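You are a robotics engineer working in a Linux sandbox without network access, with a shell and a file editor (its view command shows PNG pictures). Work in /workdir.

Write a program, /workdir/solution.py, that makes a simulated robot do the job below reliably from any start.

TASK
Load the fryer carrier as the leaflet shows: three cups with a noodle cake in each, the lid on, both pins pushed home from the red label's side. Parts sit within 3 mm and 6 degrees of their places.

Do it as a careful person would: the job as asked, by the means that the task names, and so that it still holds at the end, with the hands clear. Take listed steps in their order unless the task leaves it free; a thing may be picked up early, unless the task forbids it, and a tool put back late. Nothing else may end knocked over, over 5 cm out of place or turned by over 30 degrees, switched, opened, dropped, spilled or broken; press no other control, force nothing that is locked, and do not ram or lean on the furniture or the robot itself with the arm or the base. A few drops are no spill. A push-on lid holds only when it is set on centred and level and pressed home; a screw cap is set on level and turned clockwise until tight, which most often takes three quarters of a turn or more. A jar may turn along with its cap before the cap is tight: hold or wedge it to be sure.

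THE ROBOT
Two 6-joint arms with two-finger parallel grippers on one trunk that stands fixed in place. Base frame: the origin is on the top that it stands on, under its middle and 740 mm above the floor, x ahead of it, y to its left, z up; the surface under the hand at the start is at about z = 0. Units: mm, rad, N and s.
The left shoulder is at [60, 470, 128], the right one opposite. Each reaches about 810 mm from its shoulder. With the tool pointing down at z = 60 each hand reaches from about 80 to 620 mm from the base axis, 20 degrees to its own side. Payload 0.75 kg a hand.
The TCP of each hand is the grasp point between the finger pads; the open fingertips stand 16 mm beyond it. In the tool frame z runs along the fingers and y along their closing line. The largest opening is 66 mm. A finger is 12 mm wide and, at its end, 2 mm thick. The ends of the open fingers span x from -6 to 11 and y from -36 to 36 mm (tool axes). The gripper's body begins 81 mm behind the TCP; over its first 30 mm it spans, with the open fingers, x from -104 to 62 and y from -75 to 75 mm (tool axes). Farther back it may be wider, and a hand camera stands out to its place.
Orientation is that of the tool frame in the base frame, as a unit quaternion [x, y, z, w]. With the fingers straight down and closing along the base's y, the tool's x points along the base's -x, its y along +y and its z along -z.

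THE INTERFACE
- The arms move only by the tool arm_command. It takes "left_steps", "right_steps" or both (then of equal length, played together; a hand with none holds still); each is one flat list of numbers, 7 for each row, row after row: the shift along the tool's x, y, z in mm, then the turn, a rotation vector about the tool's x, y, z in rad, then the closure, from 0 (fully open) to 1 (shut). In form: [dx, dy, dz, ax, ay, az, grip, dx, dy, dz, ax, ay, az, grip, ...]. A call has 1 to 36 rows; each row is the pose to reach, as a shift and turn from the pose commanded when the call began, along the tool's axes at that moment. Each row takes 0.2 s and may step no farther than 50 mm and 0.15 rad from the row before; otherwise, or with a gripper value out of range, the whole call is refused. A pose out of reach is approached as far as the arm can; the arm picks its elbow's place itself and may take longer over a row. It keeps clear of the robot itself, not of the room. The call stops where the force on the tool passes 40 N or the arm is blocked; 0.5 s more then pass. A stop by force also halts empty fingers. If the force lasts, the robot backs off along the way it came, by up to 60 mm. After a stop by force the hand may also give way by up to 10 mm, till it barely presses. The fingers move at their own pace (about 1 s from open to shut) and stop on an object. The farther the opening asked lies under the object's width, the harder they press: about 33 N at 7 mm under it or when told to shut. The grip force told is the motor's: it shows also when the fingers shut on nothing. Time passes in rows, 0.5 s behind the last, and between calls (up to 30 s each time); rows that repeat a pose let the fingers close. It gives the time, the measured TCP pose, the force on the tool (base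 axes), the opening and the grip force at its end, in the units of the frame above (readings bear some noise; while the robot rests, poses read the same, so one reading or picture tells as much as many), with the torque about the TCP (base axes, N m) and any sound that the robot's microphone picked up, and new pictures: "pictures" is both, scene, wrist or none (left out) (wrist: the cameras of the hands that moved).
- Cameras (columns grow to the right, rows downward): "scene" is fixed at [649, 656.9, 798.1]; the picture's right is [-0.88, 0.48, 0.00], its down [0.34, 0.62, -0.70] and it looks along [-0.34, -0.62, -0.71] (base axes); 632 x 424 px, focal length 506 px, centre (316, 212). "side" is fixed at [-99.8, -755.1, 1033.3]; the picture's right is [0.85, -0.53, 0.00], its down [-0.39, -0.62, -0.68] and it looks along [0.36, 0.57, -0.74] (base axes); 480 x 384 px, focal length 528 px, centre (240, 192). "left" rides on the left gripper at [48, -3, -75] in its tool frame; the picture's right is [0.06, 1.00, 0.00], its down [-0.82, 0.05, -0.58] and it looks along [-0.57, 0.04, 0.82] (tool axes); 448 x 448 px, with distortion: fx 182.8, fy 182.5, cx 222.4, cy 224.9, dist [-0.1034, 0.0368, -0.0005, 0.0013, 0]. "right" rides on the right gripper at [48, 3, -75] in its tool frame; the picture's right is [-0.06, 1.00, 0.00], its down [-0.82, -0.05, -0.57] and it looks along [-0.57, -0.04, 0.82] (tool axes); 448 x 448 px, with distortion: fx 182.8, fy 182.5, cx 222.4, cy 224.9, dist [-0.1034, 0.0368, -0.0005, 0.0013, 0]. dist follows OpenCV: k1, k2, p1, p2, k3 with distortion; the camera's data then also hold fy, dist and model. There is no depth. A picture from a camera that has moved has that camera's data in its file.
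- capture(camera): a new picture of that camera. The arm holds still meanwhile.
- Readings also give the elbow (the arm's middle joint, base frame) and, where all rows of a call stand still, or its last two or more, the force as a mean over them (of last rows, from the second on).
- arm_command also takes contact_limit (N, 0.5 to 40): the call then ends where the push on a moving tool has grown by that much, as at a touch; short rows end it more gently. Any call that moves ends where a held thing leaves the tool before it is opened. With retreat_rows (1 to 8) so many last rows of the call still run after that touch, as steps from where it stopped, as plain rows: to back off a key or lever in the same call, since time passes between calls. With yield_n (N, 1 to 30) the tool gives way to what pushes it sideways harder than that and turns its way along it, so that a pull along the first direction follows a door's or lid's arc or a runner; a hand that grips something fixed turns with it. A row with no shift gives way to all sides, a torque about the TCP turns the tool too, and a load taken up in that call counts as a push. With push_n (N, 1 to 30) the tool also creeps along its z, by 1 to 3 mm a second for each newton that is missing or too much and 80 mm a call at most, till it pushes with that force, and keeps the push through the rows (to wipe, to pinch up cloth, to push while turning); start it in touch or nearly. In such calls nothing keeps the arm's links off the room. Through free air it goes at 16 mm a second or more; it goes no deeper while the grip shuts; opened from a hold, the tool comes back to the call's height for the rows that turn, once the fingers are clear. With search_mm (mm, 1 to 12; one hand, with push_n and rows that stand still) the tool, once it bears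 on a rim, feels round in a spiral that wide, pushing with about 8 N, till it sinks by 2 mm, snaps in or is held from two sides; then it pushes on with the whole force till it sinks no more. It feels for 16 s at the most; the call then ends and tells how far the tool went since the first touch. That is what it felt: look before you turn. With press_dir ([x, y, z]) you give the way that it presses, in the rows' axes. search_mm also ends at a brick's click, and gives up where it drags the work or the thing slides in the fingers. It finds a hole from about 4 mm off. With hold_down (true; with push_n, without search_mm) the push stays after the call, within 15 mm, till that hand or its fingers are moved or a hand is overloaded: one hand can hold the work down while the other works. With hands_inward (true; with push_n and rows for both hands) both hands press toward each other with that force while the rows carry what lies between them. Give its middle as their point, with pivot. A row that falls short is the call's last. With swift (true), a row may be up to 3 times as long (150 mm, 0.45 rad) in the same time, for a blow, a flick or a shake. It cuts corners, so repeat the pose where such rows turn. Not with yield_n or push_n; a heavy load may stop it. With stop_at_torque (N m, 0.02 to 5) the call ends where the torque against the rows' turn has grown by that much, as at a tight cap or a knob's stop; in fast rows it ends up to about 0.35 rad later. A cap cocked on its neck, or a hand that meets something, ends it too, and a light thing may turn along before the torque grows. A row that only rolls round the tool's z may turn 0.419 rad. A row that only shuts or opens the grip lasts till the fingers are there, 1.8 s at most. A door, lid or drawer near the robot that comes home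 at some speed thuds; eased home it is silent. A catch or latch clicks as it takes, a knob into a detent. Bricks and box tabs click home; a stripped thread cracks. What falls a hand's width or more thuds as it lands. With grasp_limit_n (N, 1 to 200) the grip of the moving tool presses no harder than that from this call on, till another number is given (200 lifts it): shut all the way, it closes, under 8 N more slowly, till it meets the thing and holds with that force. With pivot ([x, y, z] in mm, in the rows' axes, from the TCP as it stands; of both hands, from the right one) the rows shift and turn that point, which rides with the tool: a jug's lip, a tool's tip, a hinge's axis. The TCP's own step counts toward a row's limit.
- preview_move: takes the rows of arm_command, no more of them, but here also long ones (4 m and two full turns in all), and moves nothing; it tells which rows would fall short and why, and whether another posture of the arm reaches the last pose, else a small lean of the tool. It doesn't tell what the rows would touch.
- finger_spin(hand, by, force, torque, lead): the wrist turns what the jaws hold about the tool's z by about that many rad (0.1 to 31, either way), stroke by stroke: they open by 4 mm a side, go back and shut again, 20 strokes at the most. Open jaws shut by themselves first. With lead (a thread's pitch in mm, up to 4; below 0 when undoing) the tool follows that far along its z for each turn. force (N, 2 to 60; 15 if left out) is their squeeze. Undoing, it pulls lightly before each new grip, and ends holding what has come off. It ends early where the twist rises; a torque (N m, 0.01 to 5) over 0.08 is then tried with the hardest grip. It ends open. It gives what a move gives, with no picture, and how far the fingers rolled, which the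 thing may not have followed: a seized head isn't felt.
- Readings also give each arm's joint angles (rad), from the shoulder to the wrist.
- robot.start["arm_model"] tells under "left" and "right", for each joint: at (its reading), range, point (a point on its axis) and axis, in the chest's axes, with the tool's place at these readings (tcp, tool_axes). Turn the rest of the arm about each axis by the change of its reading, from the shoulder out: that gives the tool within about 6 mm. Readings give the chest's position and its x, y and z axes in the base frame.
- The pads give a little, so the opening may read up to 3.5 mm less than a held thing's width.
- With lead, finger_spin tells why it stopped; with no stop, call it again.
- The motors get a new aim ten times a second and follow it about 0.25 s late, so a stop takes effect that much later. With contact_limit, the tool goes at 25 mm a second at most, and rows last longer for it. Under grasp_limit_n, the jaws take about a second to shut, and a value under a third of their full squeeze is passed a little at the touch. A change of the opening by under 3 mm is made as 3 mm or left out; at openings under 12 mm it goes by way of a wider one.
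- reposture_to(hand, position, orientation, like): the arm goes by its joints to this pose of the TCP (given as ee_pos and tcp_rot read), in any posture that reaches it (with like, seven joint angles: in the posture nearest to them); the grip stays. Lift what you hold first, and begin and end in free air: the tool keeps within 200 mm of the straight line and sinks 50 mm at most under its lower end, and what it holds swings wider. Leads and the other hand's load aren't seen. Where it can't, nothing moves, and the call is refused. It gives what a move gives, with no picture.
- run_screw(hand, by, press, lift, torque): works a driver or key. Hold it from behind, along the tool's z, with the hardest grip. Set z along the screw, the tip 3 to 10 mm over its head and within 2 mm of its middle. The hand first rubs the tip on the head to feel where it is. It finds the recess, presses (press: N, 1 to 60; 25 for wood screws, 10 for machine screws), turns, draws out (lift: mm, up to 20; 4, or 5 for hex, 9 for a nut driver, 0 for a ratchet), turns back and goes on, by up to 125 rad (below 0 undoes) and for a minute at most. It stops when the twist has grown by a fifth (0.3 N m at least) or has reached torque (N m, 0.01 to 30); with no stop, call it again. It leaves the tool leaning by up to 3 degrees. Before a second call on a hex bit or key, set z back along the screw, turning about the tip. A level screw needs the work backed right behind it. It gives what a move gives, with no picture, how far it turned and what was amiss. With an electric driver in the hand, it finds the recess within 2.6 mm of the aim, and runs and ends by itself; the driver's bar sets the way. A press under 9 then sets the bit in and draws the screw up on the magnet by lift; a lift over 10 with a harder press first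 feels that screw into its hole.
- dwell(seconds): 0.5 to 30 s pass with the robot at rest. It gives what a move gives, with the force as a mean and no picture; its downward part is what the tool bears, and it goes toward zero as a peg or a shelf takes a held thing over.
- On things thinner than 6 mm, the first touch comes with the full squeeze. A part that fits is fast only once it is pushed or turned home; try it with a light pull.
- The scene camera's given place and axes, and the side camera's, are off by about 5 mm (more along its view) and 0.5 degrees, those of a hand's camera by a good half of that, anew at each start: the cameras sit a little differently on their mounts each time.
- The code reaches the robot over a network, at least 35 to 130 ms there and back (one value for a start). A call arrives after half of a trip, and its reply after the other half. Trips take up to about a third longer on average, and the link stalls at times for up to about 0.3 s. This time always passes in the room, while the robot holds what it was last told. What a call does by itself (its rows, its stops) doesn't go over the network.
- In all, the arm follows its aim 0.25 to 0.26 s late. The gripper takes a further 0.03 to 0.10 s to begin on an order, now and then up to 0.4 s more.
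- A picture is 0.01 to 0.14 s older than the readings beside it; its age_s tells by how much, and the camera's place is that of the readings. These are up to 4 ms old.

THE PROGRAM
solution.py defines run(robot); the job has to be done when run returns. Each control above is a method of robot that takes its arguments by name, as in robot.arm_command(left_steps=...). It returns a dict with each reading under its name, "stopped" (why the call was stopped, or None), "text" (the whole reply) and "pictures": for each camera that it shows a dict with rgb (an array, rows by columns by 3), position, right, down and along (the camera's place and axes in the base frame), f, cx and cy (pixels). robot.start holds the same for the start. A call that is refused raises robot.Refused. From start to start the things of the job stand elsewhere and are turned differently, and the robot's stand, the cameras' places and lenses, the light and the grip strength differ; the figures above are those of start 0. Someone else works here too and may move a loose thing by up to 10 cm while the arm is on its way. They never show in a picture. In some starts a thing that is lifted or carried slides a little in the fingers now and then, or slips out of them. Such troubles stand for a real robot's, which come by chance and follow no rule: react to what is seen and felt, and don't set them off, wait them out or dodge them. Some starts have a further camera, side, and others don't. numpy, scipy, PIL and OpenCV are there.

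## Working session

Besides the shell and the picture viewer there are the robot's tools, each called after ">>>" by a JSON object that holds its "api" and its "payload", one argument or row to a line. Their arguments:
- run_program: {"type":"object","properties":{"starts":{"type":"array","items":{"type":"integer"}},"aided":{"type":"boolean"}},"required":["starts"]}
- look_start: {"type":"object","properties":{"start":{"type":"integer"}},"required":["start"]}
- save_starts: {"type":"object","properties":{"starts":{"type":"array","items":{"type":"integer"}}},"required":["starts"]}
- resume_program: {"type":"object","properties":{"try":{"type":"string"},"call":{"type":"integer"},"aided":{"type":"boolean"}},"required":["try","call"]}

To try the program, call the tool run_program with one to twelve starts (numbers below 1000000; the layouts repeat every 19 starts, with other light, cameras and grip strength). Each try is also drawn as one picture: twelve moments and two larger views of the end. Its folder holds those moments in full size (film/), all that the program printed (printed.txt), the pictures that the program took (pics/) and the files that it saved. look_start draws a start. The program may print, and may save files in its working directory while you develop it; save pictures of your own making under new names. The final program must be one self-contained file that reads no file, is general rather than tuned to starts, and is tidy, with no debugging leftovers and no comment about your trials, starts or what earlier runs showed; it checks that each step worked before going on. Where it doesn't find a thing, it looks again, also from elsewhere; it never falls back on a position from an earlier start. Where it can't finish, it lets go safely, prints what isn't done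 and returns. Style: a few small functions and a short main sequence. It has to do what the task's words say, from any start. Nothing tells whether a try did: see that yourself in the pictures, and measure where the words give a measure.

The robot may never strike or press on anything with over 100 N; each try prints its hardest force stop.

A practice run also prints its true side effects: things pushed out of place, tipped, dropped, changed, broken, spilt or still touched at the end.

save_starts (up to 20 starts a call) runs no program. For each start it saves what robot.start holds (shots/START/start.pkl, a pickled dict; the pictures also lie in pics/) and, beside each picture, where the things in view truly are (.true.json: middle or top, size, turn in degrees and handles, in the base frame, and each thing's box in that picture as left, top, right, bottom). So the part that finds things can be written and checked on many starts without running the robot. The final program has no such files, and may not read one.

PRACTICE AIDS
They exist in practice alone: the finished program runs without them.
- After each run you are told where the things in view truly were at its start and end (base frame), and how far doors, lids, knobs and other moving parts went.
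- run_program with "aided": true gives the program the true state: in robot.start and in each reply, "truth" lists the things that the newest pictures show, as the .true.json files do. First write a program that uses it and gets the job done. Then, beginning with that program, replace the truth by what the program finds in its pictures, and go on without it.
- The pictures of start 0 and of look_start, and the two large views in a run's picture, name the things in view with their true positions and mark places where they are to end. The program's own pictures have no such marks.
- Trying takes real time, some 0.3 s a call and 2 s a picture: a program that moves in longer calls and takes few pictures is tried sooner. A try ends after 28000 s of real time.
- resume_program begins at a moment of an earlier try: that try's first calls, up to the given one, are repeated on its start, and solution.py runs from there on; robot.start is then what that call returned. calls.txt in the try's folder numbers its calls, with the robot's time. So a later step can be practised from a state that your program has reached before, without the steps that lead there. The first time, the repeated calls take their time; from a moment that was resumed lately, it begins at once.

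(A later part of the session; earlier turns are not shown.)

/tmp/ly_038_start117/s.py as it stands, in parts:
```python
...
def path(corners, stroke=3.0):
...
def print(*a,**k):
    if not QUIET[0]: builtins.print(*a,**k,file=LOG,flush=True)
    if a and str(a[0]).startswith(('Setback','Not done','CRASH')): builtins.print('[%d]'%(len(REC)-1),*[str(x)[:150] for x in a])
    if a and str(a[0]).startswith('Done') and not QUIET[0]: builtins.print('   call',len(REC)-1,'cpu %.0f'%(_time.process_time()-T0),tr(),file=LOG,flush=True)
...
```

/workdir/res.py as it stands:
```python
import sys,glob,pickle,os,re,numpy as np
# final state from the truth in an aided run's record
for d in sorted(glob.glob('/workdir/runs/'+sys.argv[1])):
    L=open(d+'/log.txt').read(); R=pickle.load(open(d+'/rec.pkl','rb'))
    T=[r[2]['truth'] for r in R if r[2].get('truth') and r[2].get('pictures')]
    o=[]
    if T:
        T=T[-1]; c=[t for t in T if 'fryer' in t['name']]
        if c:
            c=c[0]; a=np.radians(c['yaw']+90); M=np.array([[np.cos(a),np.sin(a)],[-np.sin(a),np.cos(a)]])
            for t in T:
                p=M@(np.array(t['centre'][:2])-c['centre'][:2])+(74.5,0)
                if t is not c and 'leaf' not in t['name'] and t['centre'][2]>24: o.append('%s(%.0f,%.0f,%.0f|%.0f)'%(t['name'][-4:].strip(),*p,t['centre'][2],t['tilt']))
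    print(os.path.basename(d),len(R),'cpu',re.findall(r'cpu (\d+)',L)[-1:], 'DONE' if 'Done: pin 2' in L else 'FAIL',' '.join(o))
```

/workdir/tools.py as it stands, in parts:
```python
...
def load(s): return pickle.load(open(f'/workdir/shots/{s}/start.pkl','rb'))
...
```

>>> {"api": "run_program", "payload": {
  "starts": [121,123,124,125,126,127,128,130],
  "aided": true
}}

```text
start 121: the program ran to its end; ended at 822 s after 451 calls; force stops 0; side effects: none; picture: runs/044_start121/film.png
truly, at the start (base frame, mm): fryer carrier middle [398.0, 87.0, 43.0], turned -91.0 degrees; perforated steel cup middle [206.0, 337.0, 23.0], turned 31.0 degrees; small noodle cake middle [182.0, -169.0, 22.0], turned -76.0 degrees; perforated steel cup middle [168.0, 91.0, 23.0], turned -142.0 degrees; small noodle cake middle [263.0, -226.0, 22.0], turned -36.0 degrees; perforated steel cup middle [406.0, 289.0, 23.0], turned 12.0 degrees; small noodle cake middle [308.0, -138.0, 22.0], turned 4.0 degrees; carrier lid middle [633.0, 316.0, 16.0], turned 82.0 degrees; brass locking pin middle [236.0, 240.0, 9.0], turned -14.0 degrees; brass locking pin middle [130.0, 197.0, 9.0], turned -168.0 degrees; white cake dish middle [254.0, -189.0, 8.0], turned -76.0 degrees; leaflet middle [664.0, -102.0, 133.0], turned -95.0 degrees
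truly, at the end (base frame, mm): fryer carrier middle [390.0, 88.0, 43.0], turned -91.0 degrees; perforated steel cup middle [317.0, 158.0, 31.0], turned 88.0 degrees; small noodle cake middle [314.0, 89.0, 30.0], turned 27.0 degrees; perforated steel cup middle [314.0, 21.0, 31.0], turned -116.0 degrees; small noodle cake middle [318.0, 159.0, 30.0], turned -10.0 degrees; perforated steel cup middle [316.0, 89.0, 31.0], turned 56.0 degrees; small noodle cake middle [316.0, 21.0, 30.0], turned 17.0 degrees; carrier lid middle [315.0, 89.0, 70.0], turned 89.0 degrees; brass locking pin middle [315.0, 202.0, 67.0], turned -91.0 degrees; brass locking pin middle [310.0, -22.0, 67.0], turned -91.0 degrees; white cake dish middle [254.0, -189.0, 8.0], turned -76.0 degrees
[64] Setback: the cup needs another grasp

start 123: the program ran to its end; ended at 884 s after 498 calls; force stops 0; side effects: none; picture: runs/044_start123/film.png
truly, at the start (base frame, mm): fryer carrier middle [401.0, 123.0, 43.0], turned -84.0 degrees; perforated steel cup middle [225.0, 407.0, 23.0], turned 153.0 degrees; small noodle cake middle [185.0, -110.0, 22.0], turned -110.0 degrees; perforated steel cup middle [187.0, 296.0, 23.0], turned -91.0 degrees; small noodle cake middle [220.0, -203.0, 22.0], turned -70.0 degrees; perforated steel cup middle [360.0, 494.0, 23.0], turned 154.0 degrees; small noodle cake middle [307.0, -156.0, 22.0], turned -30.0 degrees; carrier lid middle [549.0, 435.0, 16.0], turned 14.0 degrees; brass locking pin middle [431.0, 308.0, 9.0], turned 72.0 degrees; brass locking pin middle [157.0, 205.0, 9.0], turned -57.0 degrees; white cake dish middle [233.0, -168.0, 8.0], turned -110.0 degrees; leaflet middle [664.0, -46.0, 133.0], turned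 -88.0 degrees
truly, at the end (base frame, mm): fryer carrier middle [395.0, 116.0, 43.0], turned -86.0 degrees; perforated steel cup middle [316.0, 179.0, 31.0], turned 97.0 degrees; small noodle cake middle [325.0, 42.0, 30.0], turned -115.0 degrees; perforated steel cup middle [320.0, 111.0, 31.0], turned -58.0 degrees; small noodle cake middle [317.0, 180.0, 30.0], turned -96.0 degrees; perforated steel cup middle [325.0, 43.0, 31.0], turned 99.0 degrees; small noodle cake middle [320.0, 113.0, 30.0], turned -110.0 degrees; carrier lid middle [320.0, 110.0, 70.0], turned -86.0 degrees; brass locking pin middle [310.0, 222.0, 67.0], turned -86.0 degrees; brass locking pin middle [325.0, -1.0, 67.0], turned -85.0 degrees; white cake dish middle [233.0, -168.0, 8.0], turned -110.0 degrees
[161] Setback: the left arm stopped in row 2 (left hand): the held thing left the tool; the commanded pose is now the measured one

start 124: the program ran to its end; ended at 719 s after 405 calls; force stops 0; side effects: none; picture: runs/044_start124/film.png
truly, at the start (base frame, mm): fryer carrier middle [350.0, 48.0, 43.0], turned -88.0 degrees; perforated steel cup middle [425.0, 314.0, 23.0], turned -74.0 degrees; small noodle cake middle [246.0, -173.0, 22.0], turned -97.0 degrees; perforated steel cup middle [539.0, 281.0, 23.0], turned 0.0 degrees; small noodle cake middle [302.0, -255.0, 22.0], turned -57.0 degrees; perforated steel cup middle [331.0, 247.0, 23.0], turned -12.0 degrees; small noodle cake middle [375.0, -189.0, 22.0], turned -17.0 degrees; carrier lid middle [242.0, 452.0, 16.0], turned 47.0 degrees; brass locking pin middle [195.0, 228.0, 9.0], turned 100.0 degrees; brass locking pin middle [171.0, 84.0, 9.0], turned 137.0 degrees;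 white cake dish middle [306.0, -218.0, 8.0], turned -97.0 degrees; leaflet middle [598.0, -235.0, 133.0], turned -87.0 degrees
truly, at the end (base frame, mm): fryer carrier middle [345.0, 43.0, 43.0], turned -87.0 degrees; perforated steel cup middle [271.0, 39.0, 31.0], turned -55.0 degrees; small noodle cake middle [272.0, -27.0, 30.0], turned -99.0 degrees; perforated steel cup middle [273.0, -28.0, 31.0], turned -42.0 degrees; small noodle cake middle [269.0, 109.0, 30.0], turned 73.0 degrees; perforated steel cup middle [268.0, 108.0, 31.0], turned -10.0 degrees; small noodle cake middle [269.0, 39.0, 30.0], turned -7.0 degrees; carrier lid middle [270.0, 39.0, 70.0], turned 93.0 degrees; brass locking pin middle [262.0, 152.0, 67.0], turned -89.0 degrees; brass locking pin middle [272.0, -72.0, 67.0], turned -87.0 degrees; white cake dish middle [306.0, -218.0, 8.0], turned -97.0 degrees; leaflet middle [598.0, -235.0, 133.0], turned -87.0 degrees
[91] Setback: the cup is not where it was

start 125: the program ran to its end; ended at 737 s after 407 calls; force stops 0; side effects: none; picture: runs/044_start125/film.png
truly, at the start (base frame, mm): fryer carrier middle [357.0, 69.0, 43.0], turned -99.0 degrees; perforated steel cup middle [168.0, 162.0, 23.0], turned -121.0 degrees; small noodle cake middle [241.0, -219.0, 22.0], turned -93.0 degrees; perforated steel cup middle [165.0, 331.0, 23.0], turned 6.0 degrees; small noodle cake middle [302.0, -297.0, 22.0], turned -53.0 degrees; perforated steel cup middle [267.0, 291.0, 23.0], turned -75.0 degrees; small noodle cake middle [371.0, -226.0, 22.0], turned -13.0 degrees; carrier lid middle [501.0, 278.0, 16.0], turned -3.0 degrees; brass locking pin middle [41.0, 182.0, 9.0], turned -148.0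 degrees; brass locking pin middle [163.0, 19.0, 9.0], turned -37.0 degrees; white cake dish middle [304.0, -259.0, 8.0], turned -93.0 degrees; leaflet middle [621.0, -194.0, 133.0], turned -91.0 degrees
truly, at the end (base frame, mm): fryer carrier middle [353.0, 71.0, 43.0], turned -98.0 degrees; perforated steel cup middle [270.0, 14.0, 31.0], turned 172.0 degrees; small noodle cake middle [278.0, 84.0, 30.0], turned -107.0 degrees; perforated steel cup middle [289.0, 148.0, 31.0], turned -150.0 degrees; small noodle cake middle [290.0, 148.0, 30.0], turned -91.0 degrees; perforated steel cup middle [279.0, 82.0, 31.0], turned -53.0 degrees; small noodle cake middle [271.0, 13.0, 30.0], turned 25.0 degrees; carrier lid middle [279.0, 81.0, 70.0], turned -98.0 degrees; brass locking pin middle [293.0, 193.0, 67.0], turned -98.0 degrees; brass locking pin middle [260.0, -29.0, 67.0], turned -98.0 degrees; white cake dish middle [304.0, -259.0, 8.0], turned -93.0 degrees; leaflet middle [621.0, -194.0, 133.0], turned -91.0 degrees

start 126: the program ran to its end; ended at 771 s after 454 calls; force stops 0; side effects: none; picture: runs/044_start126/film.png
truly, at the start (base frame, mm): fryer carrier middle [359.0, 68.0, 43.0], turned -86.0 degrees; perforated steel cup middle [109.0, 152.0, 23.0], turned 174.0 degrees; small noodle cake middle [224.0, -212.0, 22.0], turned -97.0 degrees; perforated steel cup middle [228.0, 372.0, 23.0], turned -13.0 degrees; small noodle cake middle [278.0, -295.0, 22.0], turned -57.0 degrees; perforated steel cup middle [230.0, 267.0, 23.0], turned -157.0 degrees; small noodle cake middle [353.0, -229.0, 22.0], turned -17.0 degrees; carrier lid middle [569.0, 297.0, 16.0], turned 3.0 degrees; brass locking pin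 middle [151.0, 244.0, 9.0], turned -164.0 degrees; brass locking pin middle [112.0, 36.0, 9.0], turned 80.0 degrees; white cake dish middle [283.0, -257.0, 8.0], turned -97.0 degrees; leaflet middle [616.0, -128.0, 133.0], turned -89.0 degrees
truly, at the end (base frame, mm): fryer carrier middle [357.0, 68.0, 43.0], turned -86.0 degrees; perforated steel cup middle [286.0, -5.0, 31.0], turned -168.0 degrees; small noodle cake middle [278.0, 133.0, 30.0], turned 174.0 degrees; perforated steel cup middle [283.0, 64.0, 31.0], turned 11.0 degrees; small noodle cake middle [284.0, 66.0, 30.0], turned -80.0 degrees; perforated steel cup middle [278.0, 131.0, 31.0], turned 178.0 degrees; small noodle cake middle [288.0, -8.0, 30.0], turned -14.0 degrees; carrier lid middle [283.0, 64.0, 70.0], turned -87.0 degrees; brass locking pin middle [272.0, 175.0, 67.0], turned -87.0 degrees; brass locking pin middle [287.0, -49.0, 67.0], turned -86.0 degrees; white cake dish middle [283.0, -257.0, 8.0], turned -97.0 degrees
[153] Setback: the right arm stopped in row 1 (right hand): the held thing left the tool; the commanded pose is now the measured one

start 127: the program ran to its end; ended at 772 s after 444 calls; force stops 0; side effects: none; picture: runs/044_start127/film.png
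truly, at the start (base frame, mm): fryer carrier middle [430.0, 100.0, 43.0], turned -89.0 degrees; perforated steel cup middle [243.0, 159.0, 23.0], turned -25.0 degrees; small noodle cake middle [322.0, -184.0, 22.0], turned -77.0 degrees; perforated steel cup middle [635.0, 452.0, 23.0], turned 46.0 degrees; small noodle cake middle [402.0, -242.0, 22.0], turned -37.0 degrees; perforated steel cup middle [526.0, 292.0, 23.0], turned 15.0 degrees; small noodle cake middle [448.0, -154.0, 22.0], turned 3.0 degrees; carrier lid middle [226.0, 360.0, 16.0], turned -84.0 degrees; brass locking pin middle [433.0, 304.0, 9.0], turned 119.0 degrees; brass locking pin middle [199.0, -76.0, 9.0], turned 177.0 degrees; white cake dish middle [393.0, -205.0, 8.0], turned -77.0 degrees; leaflet middle [684.0, -127.0, 133.0], turned -90.0 degrees
truly, at the end (base frame, mm): fryer carrier middle [423.0, 101.0, 43.0], turned -89.0 degrees; perforated steel cup middle [349.0, 100.0, 31.0], turned -10.0 degrees; small noodle cake middle [345.0, 170.0, 30.0], turned -80.0 degrees; perforated steel cup middle [347.0, 168.0, 31.0], turned 2.0 degrees; small noodle cake middle [347.0, 99.0, 30.0], turned -94.0 degrees; perforated steel cup middle [351.0, 31.0, 31.0], turned -32.0 degrees; small noodle cake middle [350.0, 31.0, 30.0], turned 34.0 degrees; carrier lid middle [349.0, 99.0, 70.0], turned 91.0 degrees; brass locking pin middle [343.0, 211.0, 67.0], turned -89.0 degrees; brass locking pin middle [348.0, -12.0, 67.0], turned -89.0 degrees; white cake dish middle [393.0, -205.0, 8.0], turned -77.0 degrees

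start 128: the program ran to its end; ended at 789 s after 429 calls; force stops 0; side effects: none; picture: runs/044_start128/film.png
truly, at the start (base frame, mm): fryer carrier middle [387.0, 71.0, 43.0], turned -91.0 degrees; perforated steel cup middle [216.0, 402.0, 23.0], turned 43.0 degrees; small noodle cake middle [133.0, -184.0, 22.0], turned -84.0 degrees; perforated steel cup middle [71.0, 321.0, 23.0], turned -40.0 degrees; small noodle cake middle [205.0, -252.0, 22.0], turned -44.0 degrees; perforated steel cup middle [312.0, 319.0, 23.0], turned -16.0 degrees; small noodle cake middle [262.0, -172.0, 22.0], turned -4.0 degrees; carrier lid middle [534.0, 392.0, 16.0], turned 68.0 degrees; brass locking pin middle [134.0, -4.0, 9.0], turned 72.0 degrees; brass locking pin middle [402.0, -126.0, 9.0], turned -118.0 degrees; white cake dish middle [201.0, -215.0, 8.0], turned -84.0 degrees; leaflet middle [631.0, -169.0, 133.0], turned -91.0 degrees
truly, at the end (base frame, mm): fryer carrier middle [384.0, 70.0, 43.0], turned -90.0 degrees; perforated steel cup middle [310.0, 70.0, 31.0], turned 56.0 degrees; small noodle cake middle [310.0, 2.0, 30.0], turned -66.0 degrees; perforated steel cup middle [310.0, 139.0, 31.0], turned -8.0 degrees; small noodle cake middle [311.0, 137.0, 30.0], turned -148.0 degrees; perforated steel cup middle [308.0, 3.0, 31.0], turned -51.0 degrees; small noodle cake middle [311.0, 68.0, 30.0], turned 34.0 degrees; carrier lid middle [310.0, 70.0, 70.0], turned -90.0 degrees; brass locking pin middle [307.0, 183.0, 67.0], turned -90.0 degrees; brass locking pin middle [305.0, -41.0, 67.0], turned -90.0 degrees; white cake dish middle [201.0, -215.0, 8.0], turned -84.0 degrees

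start 130: the program ran to its end; ended at 933 s after 500 calls; force stops 0; side effects: none; picture: runs/044_start130/film.png
truly, at the start (base frame, mm): fryer carrier middle [212.0, 117.0, 43.0], turned -101.0 degrees; perforated steel cup middle [-81.0, 129.0, 23.0], turned -133.0 degrees; small noodle cake middle [129.0, -180.0, 22.0], turned -70.0 degrees; perforated steel cup middle [-63.0, 343.0, 23.0], turned 130.0 degrees; small noodle cake middle [216.0, -228.0, 22.0], turned -30.0 degrees; perforated steel cup middle [178.0, 336.0, 23.0], turned -87.0 degrees; small noodle cake middle [251.0, -135.0, 22.0], turned 10.0 degrees; carrier lid middle [341.0, 452.0, 16.0], turned -118.0 degrees; brass locking pin middle [84.0, 308.0, 9.0], turned -50.0 degrees; brass locking pin middle [29.0, 184.0, 9.0], turned 163.0 degrees; leaflet middle [475.0, -94.0, 133.0], turned -88.0 degrees; white cake dish middle [203.0, -192.0, 8.0], turned -70.0 degrees
truly, at the end (base frame, mm): fryer carrier middle [228.0, 91.0, 43.0], turned -99.0 degrees; perforated steel cup middle [144.0, 36.0, 31.0], turned -54.0 degrees; small noodle cake middle [153.0, 102.0, 30.0], turned -55.0 degrees; perforated steel cup middle [165.0, 170.0, 31.0], turned -178.0 degrees; small noodle cake middle [165.0, 171.0, 30.0], turned 4.0 degrees; perforated steel cup middle [155.0, 103.0, 31.0], turned -64.0 degrees; small noodle cake middle [143.0, 36.0, 30.0], turned -4.0 degrees; carrier lid middle [155.0, 102.0, 70.0], turned 81.0 degrees; brass locking pin middle [170.0, 214.0, 67.0], turned -100.0 degrees; brass locking pin middle [134.0, -7.0, 67.0], turned -99.0 degrees; white cake dish middle [203.0, -192.0, 8.0], turned -70.0 degrees; leaflet middle [475.0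, -94.0, 133.0], turned -88.0 degrees
[166] Setback: the right arm stopped in row 3 (right hand): the held thing left the tool; the commanded pose is now the measured one
```

```bash
cd /workdir && python3 res.py '044_*'; python3 - <<'EOF'
import pickle
R=pickle.load(open('/workdir/runs/044_start126/rec.pkl','rb'))
T=[r[2]['truth'] for r in R if r[2].get('truth') and r[2].get('pictures')][-1]
for t in T: print(t)
EOF
python3 br.py '044*'
```

```text
044_start121 452 cpu ['118'] DONE cup(0,69,31|0) cake(-2,-0,30|0) cup(-0,-68,31|0) cake(1,70,30|0) cup(0,-0,31|0) cake(2,-68,30|0) lid(-1,-0,70|0) pin(-2,113,67|0) pin(-4,-111,67|0)
044_start123 499 cpu ['118'] DONE cup(0,68,31|0) cake(-0,-69,30|0) cup(-1,0,31|0) cake(1,69,30|0) cup(-0,-68,31|0) cake(-1,2,30|0) lid(-1,-1,70|0) pin(-3,112,67|0) pin(-3,-112,67|1)
044_start124 406 cpu ['91'] DONE cup(0,-0,31|0) cake(-2,-66,30|0) cup(-1,-67,31|0) cake(2,70,30|0) cup(1,69,31|0) cake(-2,-0,30|0) lid(-1,-0,70|0) pin(-3,113,67|0) pin(-4,-111,67|4)
044_start125 408 cpu ['92'] DONE cup(0,-68,31|0) cake(-2,2,30|0) cup(0,67,31|0) cake(1,67,30|0) cup(-0,1,31|0) cake(1,-69,30|0) lid(-0,-0,70|0) pin(-2,112,67|1) pin(-4,-112,67|0)
044_start126 455 cpu ['92'] DONE cup(-1,-68,31|0) cake(0,70,30|0) cup(0,1,31|0) cake(2,3,30|0) cup(0,68,31|0) cake(0,-71,30|0) lid(0,1,70|0) pin(-3,113,67|1) pin(-3,-112,67|1)
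044_start127 445 cpu ['103'] DONE cup(0,0,31|0) cake(-2,70,30|0) cup(-0,68,31|0) cake(-2,-1,30|0) cup(1,-69,31|0) cake(0,-69,30|0) lid(0,-1,70|0) pin(-4,111,67|0) pin(-2,-112,67|0)
044_start128 430 cpu ['109'] DONE cup(0,0,31|0) cake(0,-68,30|0) cup(0,69,31|0) cake(2,67,30|0) cup(-2,-67,31|0) cake(2,-2,30|0) lid(0,0,70|0) pin(-2,113,67|0) pin(-4,-111,67|1)
044_start130 501 cpu ['140'] DONE cup(0,-67,31|0) cake(-1,-1,30|0) cup(-0,68,31|0) cake(-0,69,30|0) cup(1,0,31|0) cake(-1,-68,30|0) lid(1,-1,70|0) pin(-2,112,67|1) pin(-3,-111,67|0)
{'name': 'fryer carrier', 'centre': [357.0, 68.0, 43.0], 'size': [260.0, 233.0, 86.0], 'yaw': -86.0, 'tilt': 0, 'foot_top_z': [0.0, 86.0]}
{'name': 'perforated steel cup', 'centre': [286.0, -5.0, 31.0], 'size': [56.0, 56.0, 46.0], 'yaw': -168.0, 'tilt': 0, 'foot_top_z': [8.0, 54.0]}
{'name': 'small noodle cake', 'centre': [278.0, 133.0, 30.0], 'size': [46.0, 46.0, 36.0], 'yaw': 174.0, 'tilt': 0, 'foot_top_z': [12.0, 48.0]}
{'name': 'perforated steel cup', 'centre': [283.0, 64.0, 31.0], 'size': [56.0, 56.0, 46.0], 'yaw': 11.0, 'tilt': 0, 'foot_top_z': [8.0, 54.0]}
{'name': 'small noodle cake', 'centre': [284.0, 66.0, 30.0], 'size': [46.0, 46.0, 36.0], 'yaw': -80.0, 'tilt': 0, 'foot_top_z': [12.0, 48.0]}
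{'name': 'perforated steel cup', 'centre': [278.0, 131.0, 31.0], 'size': [56.0, 56.0, 46.0], 'yaw': 178.0, 'tilt': 0, 'foot_top_z': [8.0, 54.0]}
{'name': 'small noodle cake', 'centre': [288.0, -8.0, 30.0], 'size': [46.0, 46.0, 36.0], 'yaw': -14.0, 'tilt': 0, 'foot_top_z': [12.0, 48.0]}
{'name': 'carrier lid', 'centre': [283.0, 64.0, 70.0], 'size': [258.0, 64.0, 31.0], 'yaw': -87.0, 'tilt': 0, 'foot_top_z': [54.0, 85.0]}
{'name': 'brass locking pin', 'centre': [272.0, 175.0, 67.0], 'size': [18.0, 58.0, 18.0], 'yaw': -87.0, 'tilt': 1, 'foot_top_z': [57.0, 77.0]}
{'name': 'brass locking pin', 'centre': [287.0, -49.0, 67.0], 'size': [18.0, 58.0, 18.0], 'yaw': -86.0, 'tilt': 1, 'foot_top_z': [57.0, 76.0]}
{'name': 'white cake dish', 'centre': [283.0, -257.0, 8.0], 'size': [190.0, 250.0, 16.0], 'yaw': -97.0, 'tilt': 0, 'foot_top_z': [0.0, 16.0]}
044_start121 left brace y -17 post -110 dist 95 turn 0 shift 0 [('0', '20.6')]
044_start121 right brace y 17 post 116 dist 95 turn 0 shift 0 [('0', '18.7')]
044_start123 left brace y -17 post -110 dist 95 turn 0 shift 0 [('0', '18.7')]
044_start123 right brace y -9 post 119 dist 121 turn -1 shift 1 [('0', '-1.0'), ('2', '-1.0'), ('-2', '20.3')]
044_start124 left brace y -17 post -107 dist 95 turn 0 shift 0 [('0', '22.8')]
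044_start124 right brace y 21 post 115 dist 91 turn 0 shift 0 [('0', '18.5')]
044_start125 left brace y -13 post -108 dist 99 turn 0 shift 1 [('0', '23.7')]
044_start125 right brace y -4 post 103 dist 116 turn 0 shift 1 [('0', '23.0')]
044_start126 left brace y -19 post -106 dist 93 turn 0 shift 1 [('0', '-0.1'), ('2', '25.2')]
044_start126 right brace y 18 post 120 dist 94 turn -1 shift 1 [('0', '21.8')]
044_start127 left brace y -21 post -124 dist 91 turn 0 shift 0 [('0', '18.1')]
044_start127 right brace y -18 post 111 dist 130 turn 0 shift 0 [('0', '22.1')]
044_start128 left brace y -13 post -114 dist 99 turn 0 shift 0 [('0', '24.6')]
044_start128 right brace y 16 post 118 dist 96 turn 0 shift 0 [('0', '21.4')]
044_start130 left brace y -21 post -110 dist 91 turn 0 shift 0 [('0', '19.0')]
044_start130 right brace y 22 post 116 dist 90 turn 0 shift 0 [('0', '20.3')]
```

View /workdir/runs/044_start126/film.png

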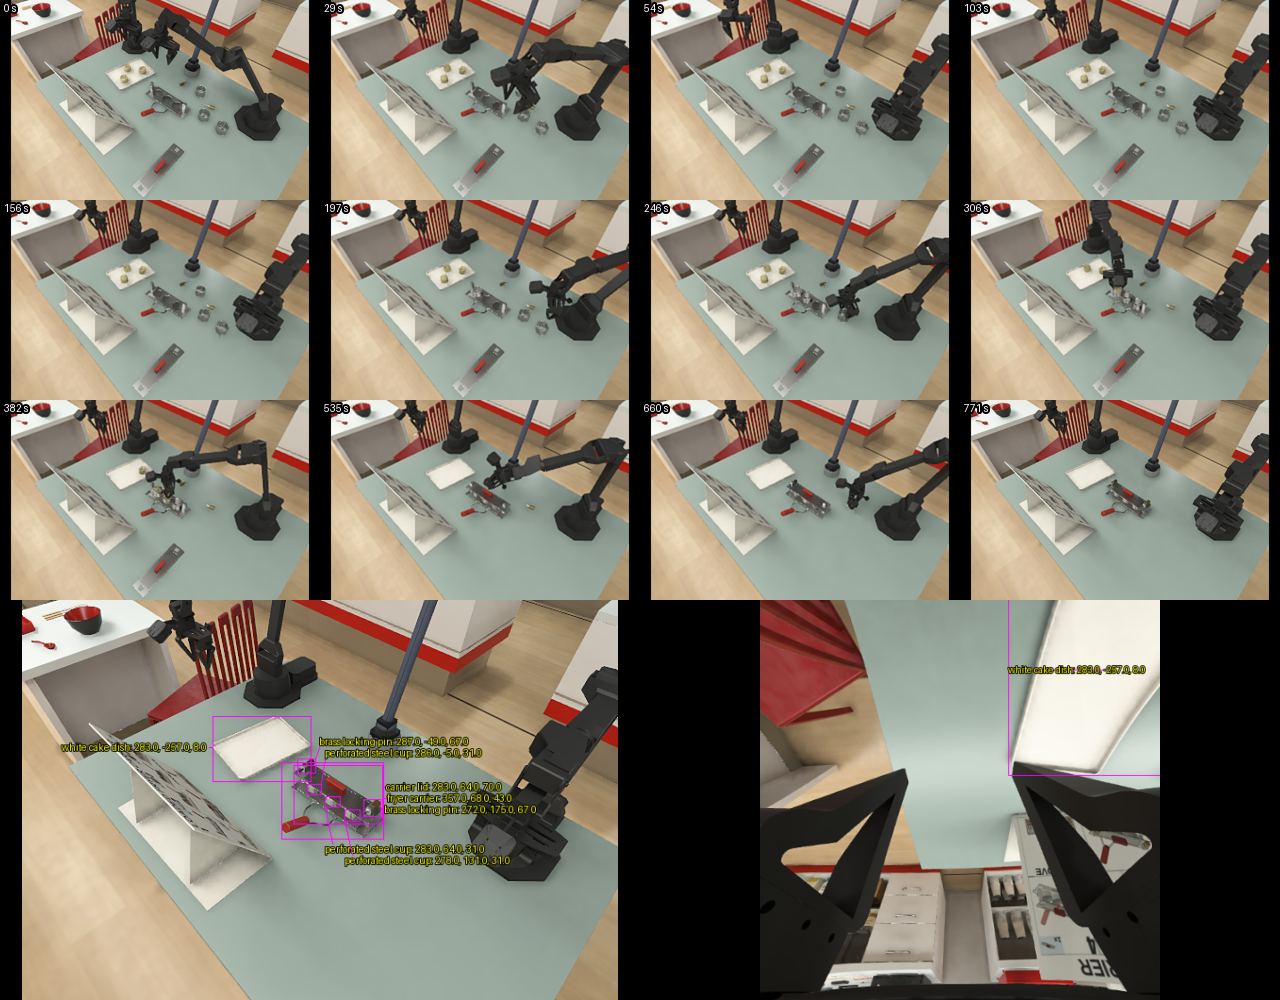

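```bash
cd /workdir && cat > co.py <<'EOF'
import sys,glob,pickle,os,re,numpy as np
out=[]
for d in sorted(sum([glob.glob('/workdir/runs/'+p) for p in sys.argv[1:]],[])):
    if not os.path.exists(d+'/rec.pkl'): continue
    R=pickle.load(open(d+'/rec.pkl','rb'))
    Ts=[r[2]['truth'] for r in R if r[2].get('truth') and r[2].get('pictures')]
    acc={}
    for T in Ts:
        c=[t for t in T if 'fryer' in t['name']]
        if not c: continue
        c=c[0]; a=np.radians(c['yaw']+90); M=np.array([[np.cos(a),np.sin(a)],[-np.sin(a),np.cos(a)]])
        for k in T:
            if 'noodle' in k['name'] and 28<k['centre'][2]<32:
                cups=[t for t in T if 'cup' in t['name'] and np.linalg.norm(np.subtract(t['centre'],k['centre']))<8]
                if cups:
                    p=M@(np.array(k['centre'][:2])-c['centre'][:2])+(74.5,0); w=round(p[1]/68)
                    acc.setdefault(w,{})[(*k['centre'],*cups[0]['centre'],*c['centre'],c['yaw'])]=np.r_[M@np.subtract(k['centre'],cups[0]['centre'])[:2],p-(0,68*w)]
    for w,v in acc.items():
        v=np.array(list(v.values())); m=v.mean(0); out.append((np.hypot(*m[:2]),np.hypot(*m[2:]),len(v),os.path.basename(d),np.round(m,1)))
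out.sort(key=lambda o:-o[0])
for o in out[:25]: print('%.1f %.1f'%o[:2],*o[2:])
print(len(out),np.histogram([o[0] for o in out],np.arange(0,4.1,.25))[0],np.histogram([o[1] for o in out],np.arange(0,4.1,.25))[0])
EOF
python3 co.py '03[0-8]_*' '044_*' '02[5-9]_*'
```

```text
3.2 3.2 6 044_start126 [ 1.3 -2.9  0.4 -3.2]
3.2 2.6 1 026_start86 [1.1 3.  0.2 2.6]
3.1 2.5 3 037_start113 [-2.3  2.  -2.2  1.3]
3.0 3.1 7 038_start116 [2.9 0.7 3.1 0.6]
2.8 3.2 7 037_start110 [ 0.9 -2.7  0.9 -3.1]
2.8 3.4 4 037_start109 [-2.7 -0.8 -3.3 -0.7]
2.6 3.4 9 037_start110 [1.5 2.1 1.8 2.9]
2.6 2.0 4 037_start102 [0.7 2.5 0.5 2. ]
2.5 3.5 30 038_start114 [-2.5 -0.5 -3.5 -0.6]
2.5 2.8 10 038_start116 [-1.5  2.  -1.5  2.3]
2.5 2.5 8 044_start125 [-1.9  1.6 -1.7  1.9]
2.5 2.6 6 037_start111 [ 0.4  2.4 -0.2  2.6]
2.4 2.8 11 038_start120 [ 2.2 -0.8  2.2 -1.7]
2.3 3.1 8 044_start126 [0.8 2.2 1.4 2.8]
2.3 3.6 8 037_start101 [-1.  -2.1 -1.4 -3.3]
2.3 2.2 21 038_start118 [ 1.7 -1.5  2.1 -0.7]
2.3 1.9 11 038_start120 [1.8 1.4 1.1 1.5]
2.3 2.1 4 038_start122 [ 0.3 -2.2  0.4 -2.1]
2.3 1.7 4 044_start128 [ 2.2 -0.2  1.7 -0.3]
2.2 1.6 3 044_start127 [-2.  -1.  -1.5 -0.4]
2.2 2.7 6 038_start115 [-1.9 -1.2 -2.2 -1.6]
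2.2 1.6 3 044_start128 [ 1.  -2.   1.  -1.3]
2.2 2.6 9 037_start101 [ 2.1 -0.6  2.4 -1. ]
2.2 2.3 5 044_start126 [0.3 2.2 0.4 2.3]
2.2 1.7 8 038_start119 [1.  1.9 1.1 1.4]
75 [ 2  2  2  4  6  7  6  6 21 10  3  3  3  0  0  0] [ 0  3  2  5  5  6 11  7  6  5 10  5  5  3  2  0]
```

```bash
cd /workdir && cat > co2.py <<'EOF'
import sys,glob,pickle,os,re,numpy as np
np.set_printoptions(precision=1,suppress=True,linewidth=200)
cupoff=[]
for d in sorted(sum([glob.glob('/workdir/runs/'+p) for p in sys.argv[1:]],[])):
    if not os.path.exists(d+'/rec.pkl'): continue
    R=pickle.load(open(d+'/rec.pkl','rb'))
    Ts=[(i,r[2]['truth']) for i,r in enumerate(R) if r[2].get('truth') and r[2].get('pictures')]
    acc={}; cu={}; pre={}
    for i,T in Ts:
        c=[t for t in T if 'fryer' in t['name']]
        if not c: continue
        c=c[0]; a=np.radians(c['yaw']+90); M=np.array([[np.cos(a),np.sin(a)],[-np.sin(a),np.cos(a)]])
        for k in T:
            p=M@(np.array(k['centre'][:2])-c['centre'][:2])+(74.5,0); w=round(p[1]/68); p-=(0,68*w)
            if np.hypot(*p)>8 or abs(w)>1: continue
            key=(*k['centre'],*c['centre'],c['yaw'])
            if 'noodle' in k['name'] and 28<k['centre'][2]<32: acc.setdefault(w,{})[key]=p
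            elif 'noodle' in k['name']: pre[w]=(p,k['centre'][2],k['tilt'])
            if 'cup' in k['name'] and 29<k['centre'][2]<33: cu.setdefault(w,{})[key]=p
    for w,v in acc.items():
        v=np.array(list(v.values())); u=np.array(list(cu[w].values())); cupoff.append(u[len(u)//2:].mean(0))
        print(os.path.basename(d),w,'pre',*pre.get(w,()),'first',v[0],'mean',v.mean(0),'%.1f'%np.hypot(*v.mean(0)),len(v),'cup',cupoff[-1])
cupoff=np.array(cupoff); print(cupoff.mean(0),cupoff.std(0),np.histogram(np.hypot(*cupoff.T),np.arange(0,2.1,.2))[0])
EOF
python3 co2.py '03[0-8]_*' '044_*'
```

```text
037_start101 -1 pre [-1.3 -0.3] 74.0 0 first [ 3.7 -0.2] mean [ 2.4 -1. ] 2.6 9 cup [ 0.2 -0.5]
037_start101 0 pre [ 0.5 -0.3] 73.0 0 first [-0.5 -3.3] mean [-1.4 -3.3] 3.6 8 cup [-0.6 -1.3]
037_start101 1 pre [ 0.3 -1.3] 72.0 0 first [-1.7  1.7] mean [-2.   1.8] 2.7 7 cup [-1.   0.3]
037_start102 -1 pre [-1.4  1.7] 75.0 0 first [-1.4  1.7] mean [-0.9  0.8] 1.3 4 cup [ 0.2 -0.8]
037_start102 0 pre [-0.5 -0.3] 74.0 0 first [-0.5 -0.3] mean [-0.3 -0.7] 0.7 5 cup [-0.9 -0.4]
037_start102 1 pre [0.3 0.7] 74.0 0 first [0.3 2.7] mean [0.5 2. ] 2.0 4 cup [-0.4 -0.6]
037_start109 -1 pre [-0.3 -0.3] 74.0 0 first [-3.3 -1.4] mean [-3.3 -0.7] 3.4 3 cup [-0.3  0.2]
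037_start109 0 pre [ 0.5 -1.3] 76.0 0 first [-0.5 -2.3] mean [-0.5 -2. ] 2.0 3 cup [-0.5  0.2]
037_start109 1 pre [-0.7 -2.3] 61.0 29 first [-0.7 -1.3] mean [-0.4 -1. ] 1.0 3 cup [ 0.9 -0.7]
037_start110 -1 pre [0.5 0. ] 74.0 1 first [-1.5  3. ] mean [-1.7  2.2] 2.8 8 cup [-0.2  1.2]
037_start110 0 pre [-1.5 -2. ] 75.0 1 first [ 0.5 -3. ] mean [ 1. -3.] 3.2 6 cup [ 0.2 -0.7]
037_start110 1 pre [-1.5  4. ] 61.0 28 first [0.5 3. ] mean [1.8 2.9] 3.5 8 cup [0.6 0.9]
037_start111 -1 pre [-2.2  1.1] 75.0 0 first [-0.8 -0.6] mean [-1.4 -0.7] 1.6 7 cup [0.1 0.5]
037_start111 0 pre [ 0.4 -1.2] 73.0 1 first [-2.6 -1.7] mean [-2.7 -0.9] 2.8 6 cup [-0.5 -0.2]
037_start111 1 pre [-0.  1.] 77.0 0 first [-1.2  1.8] mean [-0.2  2.6] 2.6 6 cup [-0.4  0.4]
037_start112 -1 pre [-1.3  1.1] 73.0 0 first [0.6 1. ] mean [0.6 1. ] 1.2 1 cup [-0.6 -0.3]
037_start112 0 pre [0.3 0.2] 73.0 1 first [0.3 0.2] mean [0.3 0.2] 0.4 1 cup [ 0.7 -0.2]
037_start112 1 pre [ 0.  -0.6] 74.0 0 first [-2.  -0.5] mean [-1.9 -0. ] 1.9 2 cup [ 0.  -0.9]
037_start113 -1 pre [ 1.3 -0.7] 32.0 4 first [0.3 1.3] mean [0.9 0.8] 1.2 7 cup [-0.1 -0.1]
037_start113 0 pre [0.5 0.3] 77.0 1 first [-2.5  1.3] mean [-2.2  1.3] 2.5 3 cup [-0.  -0.7]
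037_start113 1 pre [-0.3 -0.7] 75.0 0 first [ 1.7 -0.7] mean [ 1.3 -0.7] 1.5 3 cup [ 0.2 -0.7]
037_start97 -1 pre [-1.7  0.4] 75.0 0 first [2.4 1. ] mean [2.3 0.7] 2.4 4 cup [-0.1 -0.7]
037_start97 0 pre [1.3 1.4] 73.0 0 first [-0.7  0.6] mean [-1.1 -1. ] 1.5 3 cup [-0.2 -0.4]
037_start97 1 pre [ 0.1 -0.3] 73.0 1 first [3.2 0.5] mean [ 2.6 -0.7] 2.7 2 cup [ 0.5 -0.3]
038_start114 -1 pre [4.5 4. ] 73.0 26 first [-2.5 -1. ] mean [-3.5 -0.6] 3.5 29 cup [-0.9 -0.2]
038_start114 0 pre [0.5 0. ] 74.0 0 first [ 0.5 -1. ] mean [ 0.9 -0.5] 1.1 27 cup [0.1 0.5]
038_start114 1 pre [-0.5  0. ] 73.0 0 first [0.5 2. ] mean [0.7 2.4] 2.5 29 cup [-0.1  0.6]
038_start115 -1 pre [-0.1  3.2] 61.0 27 first [-1.   1.2] mean [-1.4  1.4] 2.0 5 cup [-0.4 -0.1]
038_start115 0 pre [-0.6 -2.6] 61.0 26 first [-1.6 -1.6] mean [-2.2 -1.6] 2.7 6 cup [-0.5 -0.7]
038_start115 1 pre [ 0.3 -0.2] 75.0 1 first [ 1.4 -1.1] mean [ 0.8 -1.1] 1.3 6 cup [-0.3 -0.1]
038_start116 -1 pre [-0.7  0.3] 76.0 0 first [-1.4  3.4] mean [-1.6  2.4] 2.9 8 cup [-0.2  0.2]
038_start116 0 pre [ 0.2 -0.5] 75.0 1 first [3.3 1.2] mean [3.1 0.6] 3.1 7 cup [ 0.1 -0.1]
038_start116 1 pre [1.3 1.6] 75.0 0 first [-0.9 -0.2] mean [-1.7 -0.8] 1.8 6 cup [ 0.  -0.1]
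038_start117 -1 pre [-0.2  1.4] 73.0 0 first [ 0.9 -1.6] mean [ 0.6 -1.8] 1.9 5 cup [-0.4 -0.2]
038_start117 0 pre [0.4 0.4] 74.0 0 first [ 2.5 -0.5] mean [ 2.2 -0.4] 2.2 4 cup [0.4 0.6]
038_start117 1 pre [ 1.1 -0.5] 74.0 0 first [0.1 0.4] mean [-0.1  0.9] 0.9 5 cup [-0.1  0.6]
038_start118 -1 pre [-0.5  1. ] 77.0 1 first [-0.5  2. ] mean [0.1 1. ] 1.0 18 cup [-0.7  0.1]
038_start118 0 pre [-0.5  1. ] 74.0 0 first [-1.5 -1. ] mean [-1.1 -0.7] 1.3 18 cup [-0.8  0.5]
038_start118 1 pre [ 1.5 -2. ] 61.0 28 first [ 2.5 -1. ] mean [ 2.1 -0.8] 2.2 19 cup [0.2 0.7]
038_start119 -1 pre [-0.1  1.8] 73.0 1 first [-1.2 -0.1] mean [-1.4 -0.1] 1.4 5 cup [-0.5 -0.9]
038_start119 0 pre [-0.6 -0.1] 75.0 0 first [1.5 1.8] mean [1.1 1.4] 1.8 6 cup [ 0.  -0.9]
038_start119 1 pre [-1.1 -2. ] 61.0 28 first [-0. -0.] mean [ 0.  -0.3] 0.3 5 cup [ 0.  -0.4]
038_start120 -1 pre [0.7 0.7] 73.0 0 first [ 2.7 -1.3] mean [ 2.2 -1.7] 2.8 11 cup [ 0.2 -1. ]
038_start120 0 pre [ 1.5 -1.3] 74.0 0 first [1.5 1.7] mean [1.2 1.5] 1.9 9 cup [-0.6 -0.3]
038_start120 1 pre [ 0.3 -1.3] 75.0 0 first [ 0.3 -0.3] mean [-0.2 -0.5] 0.6 9 cup [-0.6 -0.8]
038_start122 -1 pre [-0.3  2.4] 73.0 0 first [ 0.9 -1.6] mean [ 1.4 -1.9] 2.4 4 cup [ 0.4 -1.3]
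038_start122 0 pre [0.4 0.4] 74.0 0 first [-0.5 -0.6] mean [-0.  -0.9] 0.9 4 cup [-0.5 -0.4]
038_start122 1 pre [-0.8 -2.6] 61.0 29 first [ 0.1 -1.6] mean [ 0.4 -2.1] 2.1 4 cup [-0.  -0.2]
044_start121 -1 pre [-0.4  1.7] 74.0 1 first [ 1.7 -0.3] mean [ 2.2 -0.7] 2.3 6 cup [ 0.4 -0.8]
044_start121 0 pre [-0.5 -0.3] 75.0 1 first [-1.5  0.7] mean [-1.2 -0.3] 1.2 8 cup [ 1.1 -1. ]
044_start121 1 pre [ 0.3 -0.3] 75.0 0 first [1.3 1.7] mean [0.9 1.3] 1.6 6 cup [-0.1  0.3]
044_start123 -1 pre [-1.8  2.6] 62.0 25 first [-0.2 -1.6] mean [-0.3 -1.2] 1.3 8 cup [-0.7 -0.1]
044_start123 0 pre [1.2 0.7] 77.0 0 first [0.3 1.8] mean [-0.2  2. ] 2.0 8 cup [-0.7 -0. ]
044_start123 1 pre [0.2 0.1] 75.0 1 first [2.3 0.9] mean [1.5 0.9] 1.8 9 cup [-0.5  0.2]
044_start124 -1 pre [1.1 0.5] 72.0 0 first [-1.9  0.6] mean [-1.2  1.1] 1.6 5 cup [-0.2  0.1]
044_start124 0 pre [-0.6 -0.4] 73.0 0 first [-1.6 -1.3] mean [-1.4 -1. ] 1.7 6 cup [ 1.  -0.8]
044_start124 1 pre [ 0.8 -1.4] 73.0 1 first [1.9 1.6] mean [1.8 1.1] 2.1 6 cup [ 0.8 -0.2]
044_start125 -1 pre [ 0.5 -1.4] 75.0 0 first [ 2.6 -2.1] mean [ 1.5 -1.4] 2.0 6 cup [-0.1 -0.4]
044_start125 0 pre [ 0.3 -4.7] 61.0 24 first [-1.6  1.1] mean [-1.7  2. ] 2.6 7 cup [0.  0.7]
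044_start125 1 pre [ 0.2 -1.8] 74.0 1 first [ 0.2 -1.8] mean [ 1.1 -1.2] 1.6 8 cup [ 0.6 -0.5]
044_start126 -1 pre [ 0.6 -0. ] 73.0 3 first [ 0.4 -3. ] mean [ 0.4 -3.2] 3.2 6 cup [-1.3  0. ]
044_start126 0 pre [-1.8 -1.7] 62.0 28 first [1.5 3.1] mean [1.4 2.9] 3.2 6 cup [0.6 0.8]
044_start126 1 pre [ 0.  -0.6] 73.0 0 first [0.2 2.4] mean [0.4 2.3] 2.3 5 cup [0.  0.2]
044_start127 -1 pre [-0.7 -1.7] 61.0 27 first [-0.7  0.3] mean [-0.3 -0.1] 0.3 3 cup [0.8 0.1]
044_start127 0 pre [-0.5  0.3] 76.0 0 first [-1.5 -0.7] mean [-1.5 -0.4] 1.6 3 cup [0.5 0.5]
044_start127 1 pre [-1.3  0.3] 75.0 0 first [-1.3  3.3] mean [-1.6  2.8] 3.2 4 cup [-0.4  0.7]
044_start128 -1 pre [0.7 0.7] 72.0 1 first [ 1.7 -0.3] mean [ 1.7 -0.3] 1.7 4 cup [-0.7  0. ]
044_start128 0 pre [ 0.5 -0.3] 74.0 0 first [ 1.5 -2.3] mean [ 1.8 -2.3] 2.9 4 cup [ 0.8 -0.3]
044_start128 1 pre [ 1.3 -0.3] 73.0 0 first [ 1.3 -1.3] mean [ 1.  -1.3] 1.6 3 cup [-0.2  0.7]
044_start130 -1 pre [-1.2 -3.8] 63.0 34 first [ 0.2 -0.4] mean [-0.9  0. ] 0.9 7 cup [-0.1  0.4]
044_start130 0 pre [-0.8 -0.4] 73.0 1 first [-0.4 -2.3] mean [-1.1 -1.3] 1.7 7 cup [0.7 0.1]
044_start130 1 pre [ 1.3 -0.7] 75.0 0 first [-0.6 -1.1] mean [-0.8 -0.1] 0.8 7 cup [-0.6 -0.1]
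[-0.1 -0.1] [0.5 0.5] [ 4  8 13 26  8  8  4  1  0  0]
```

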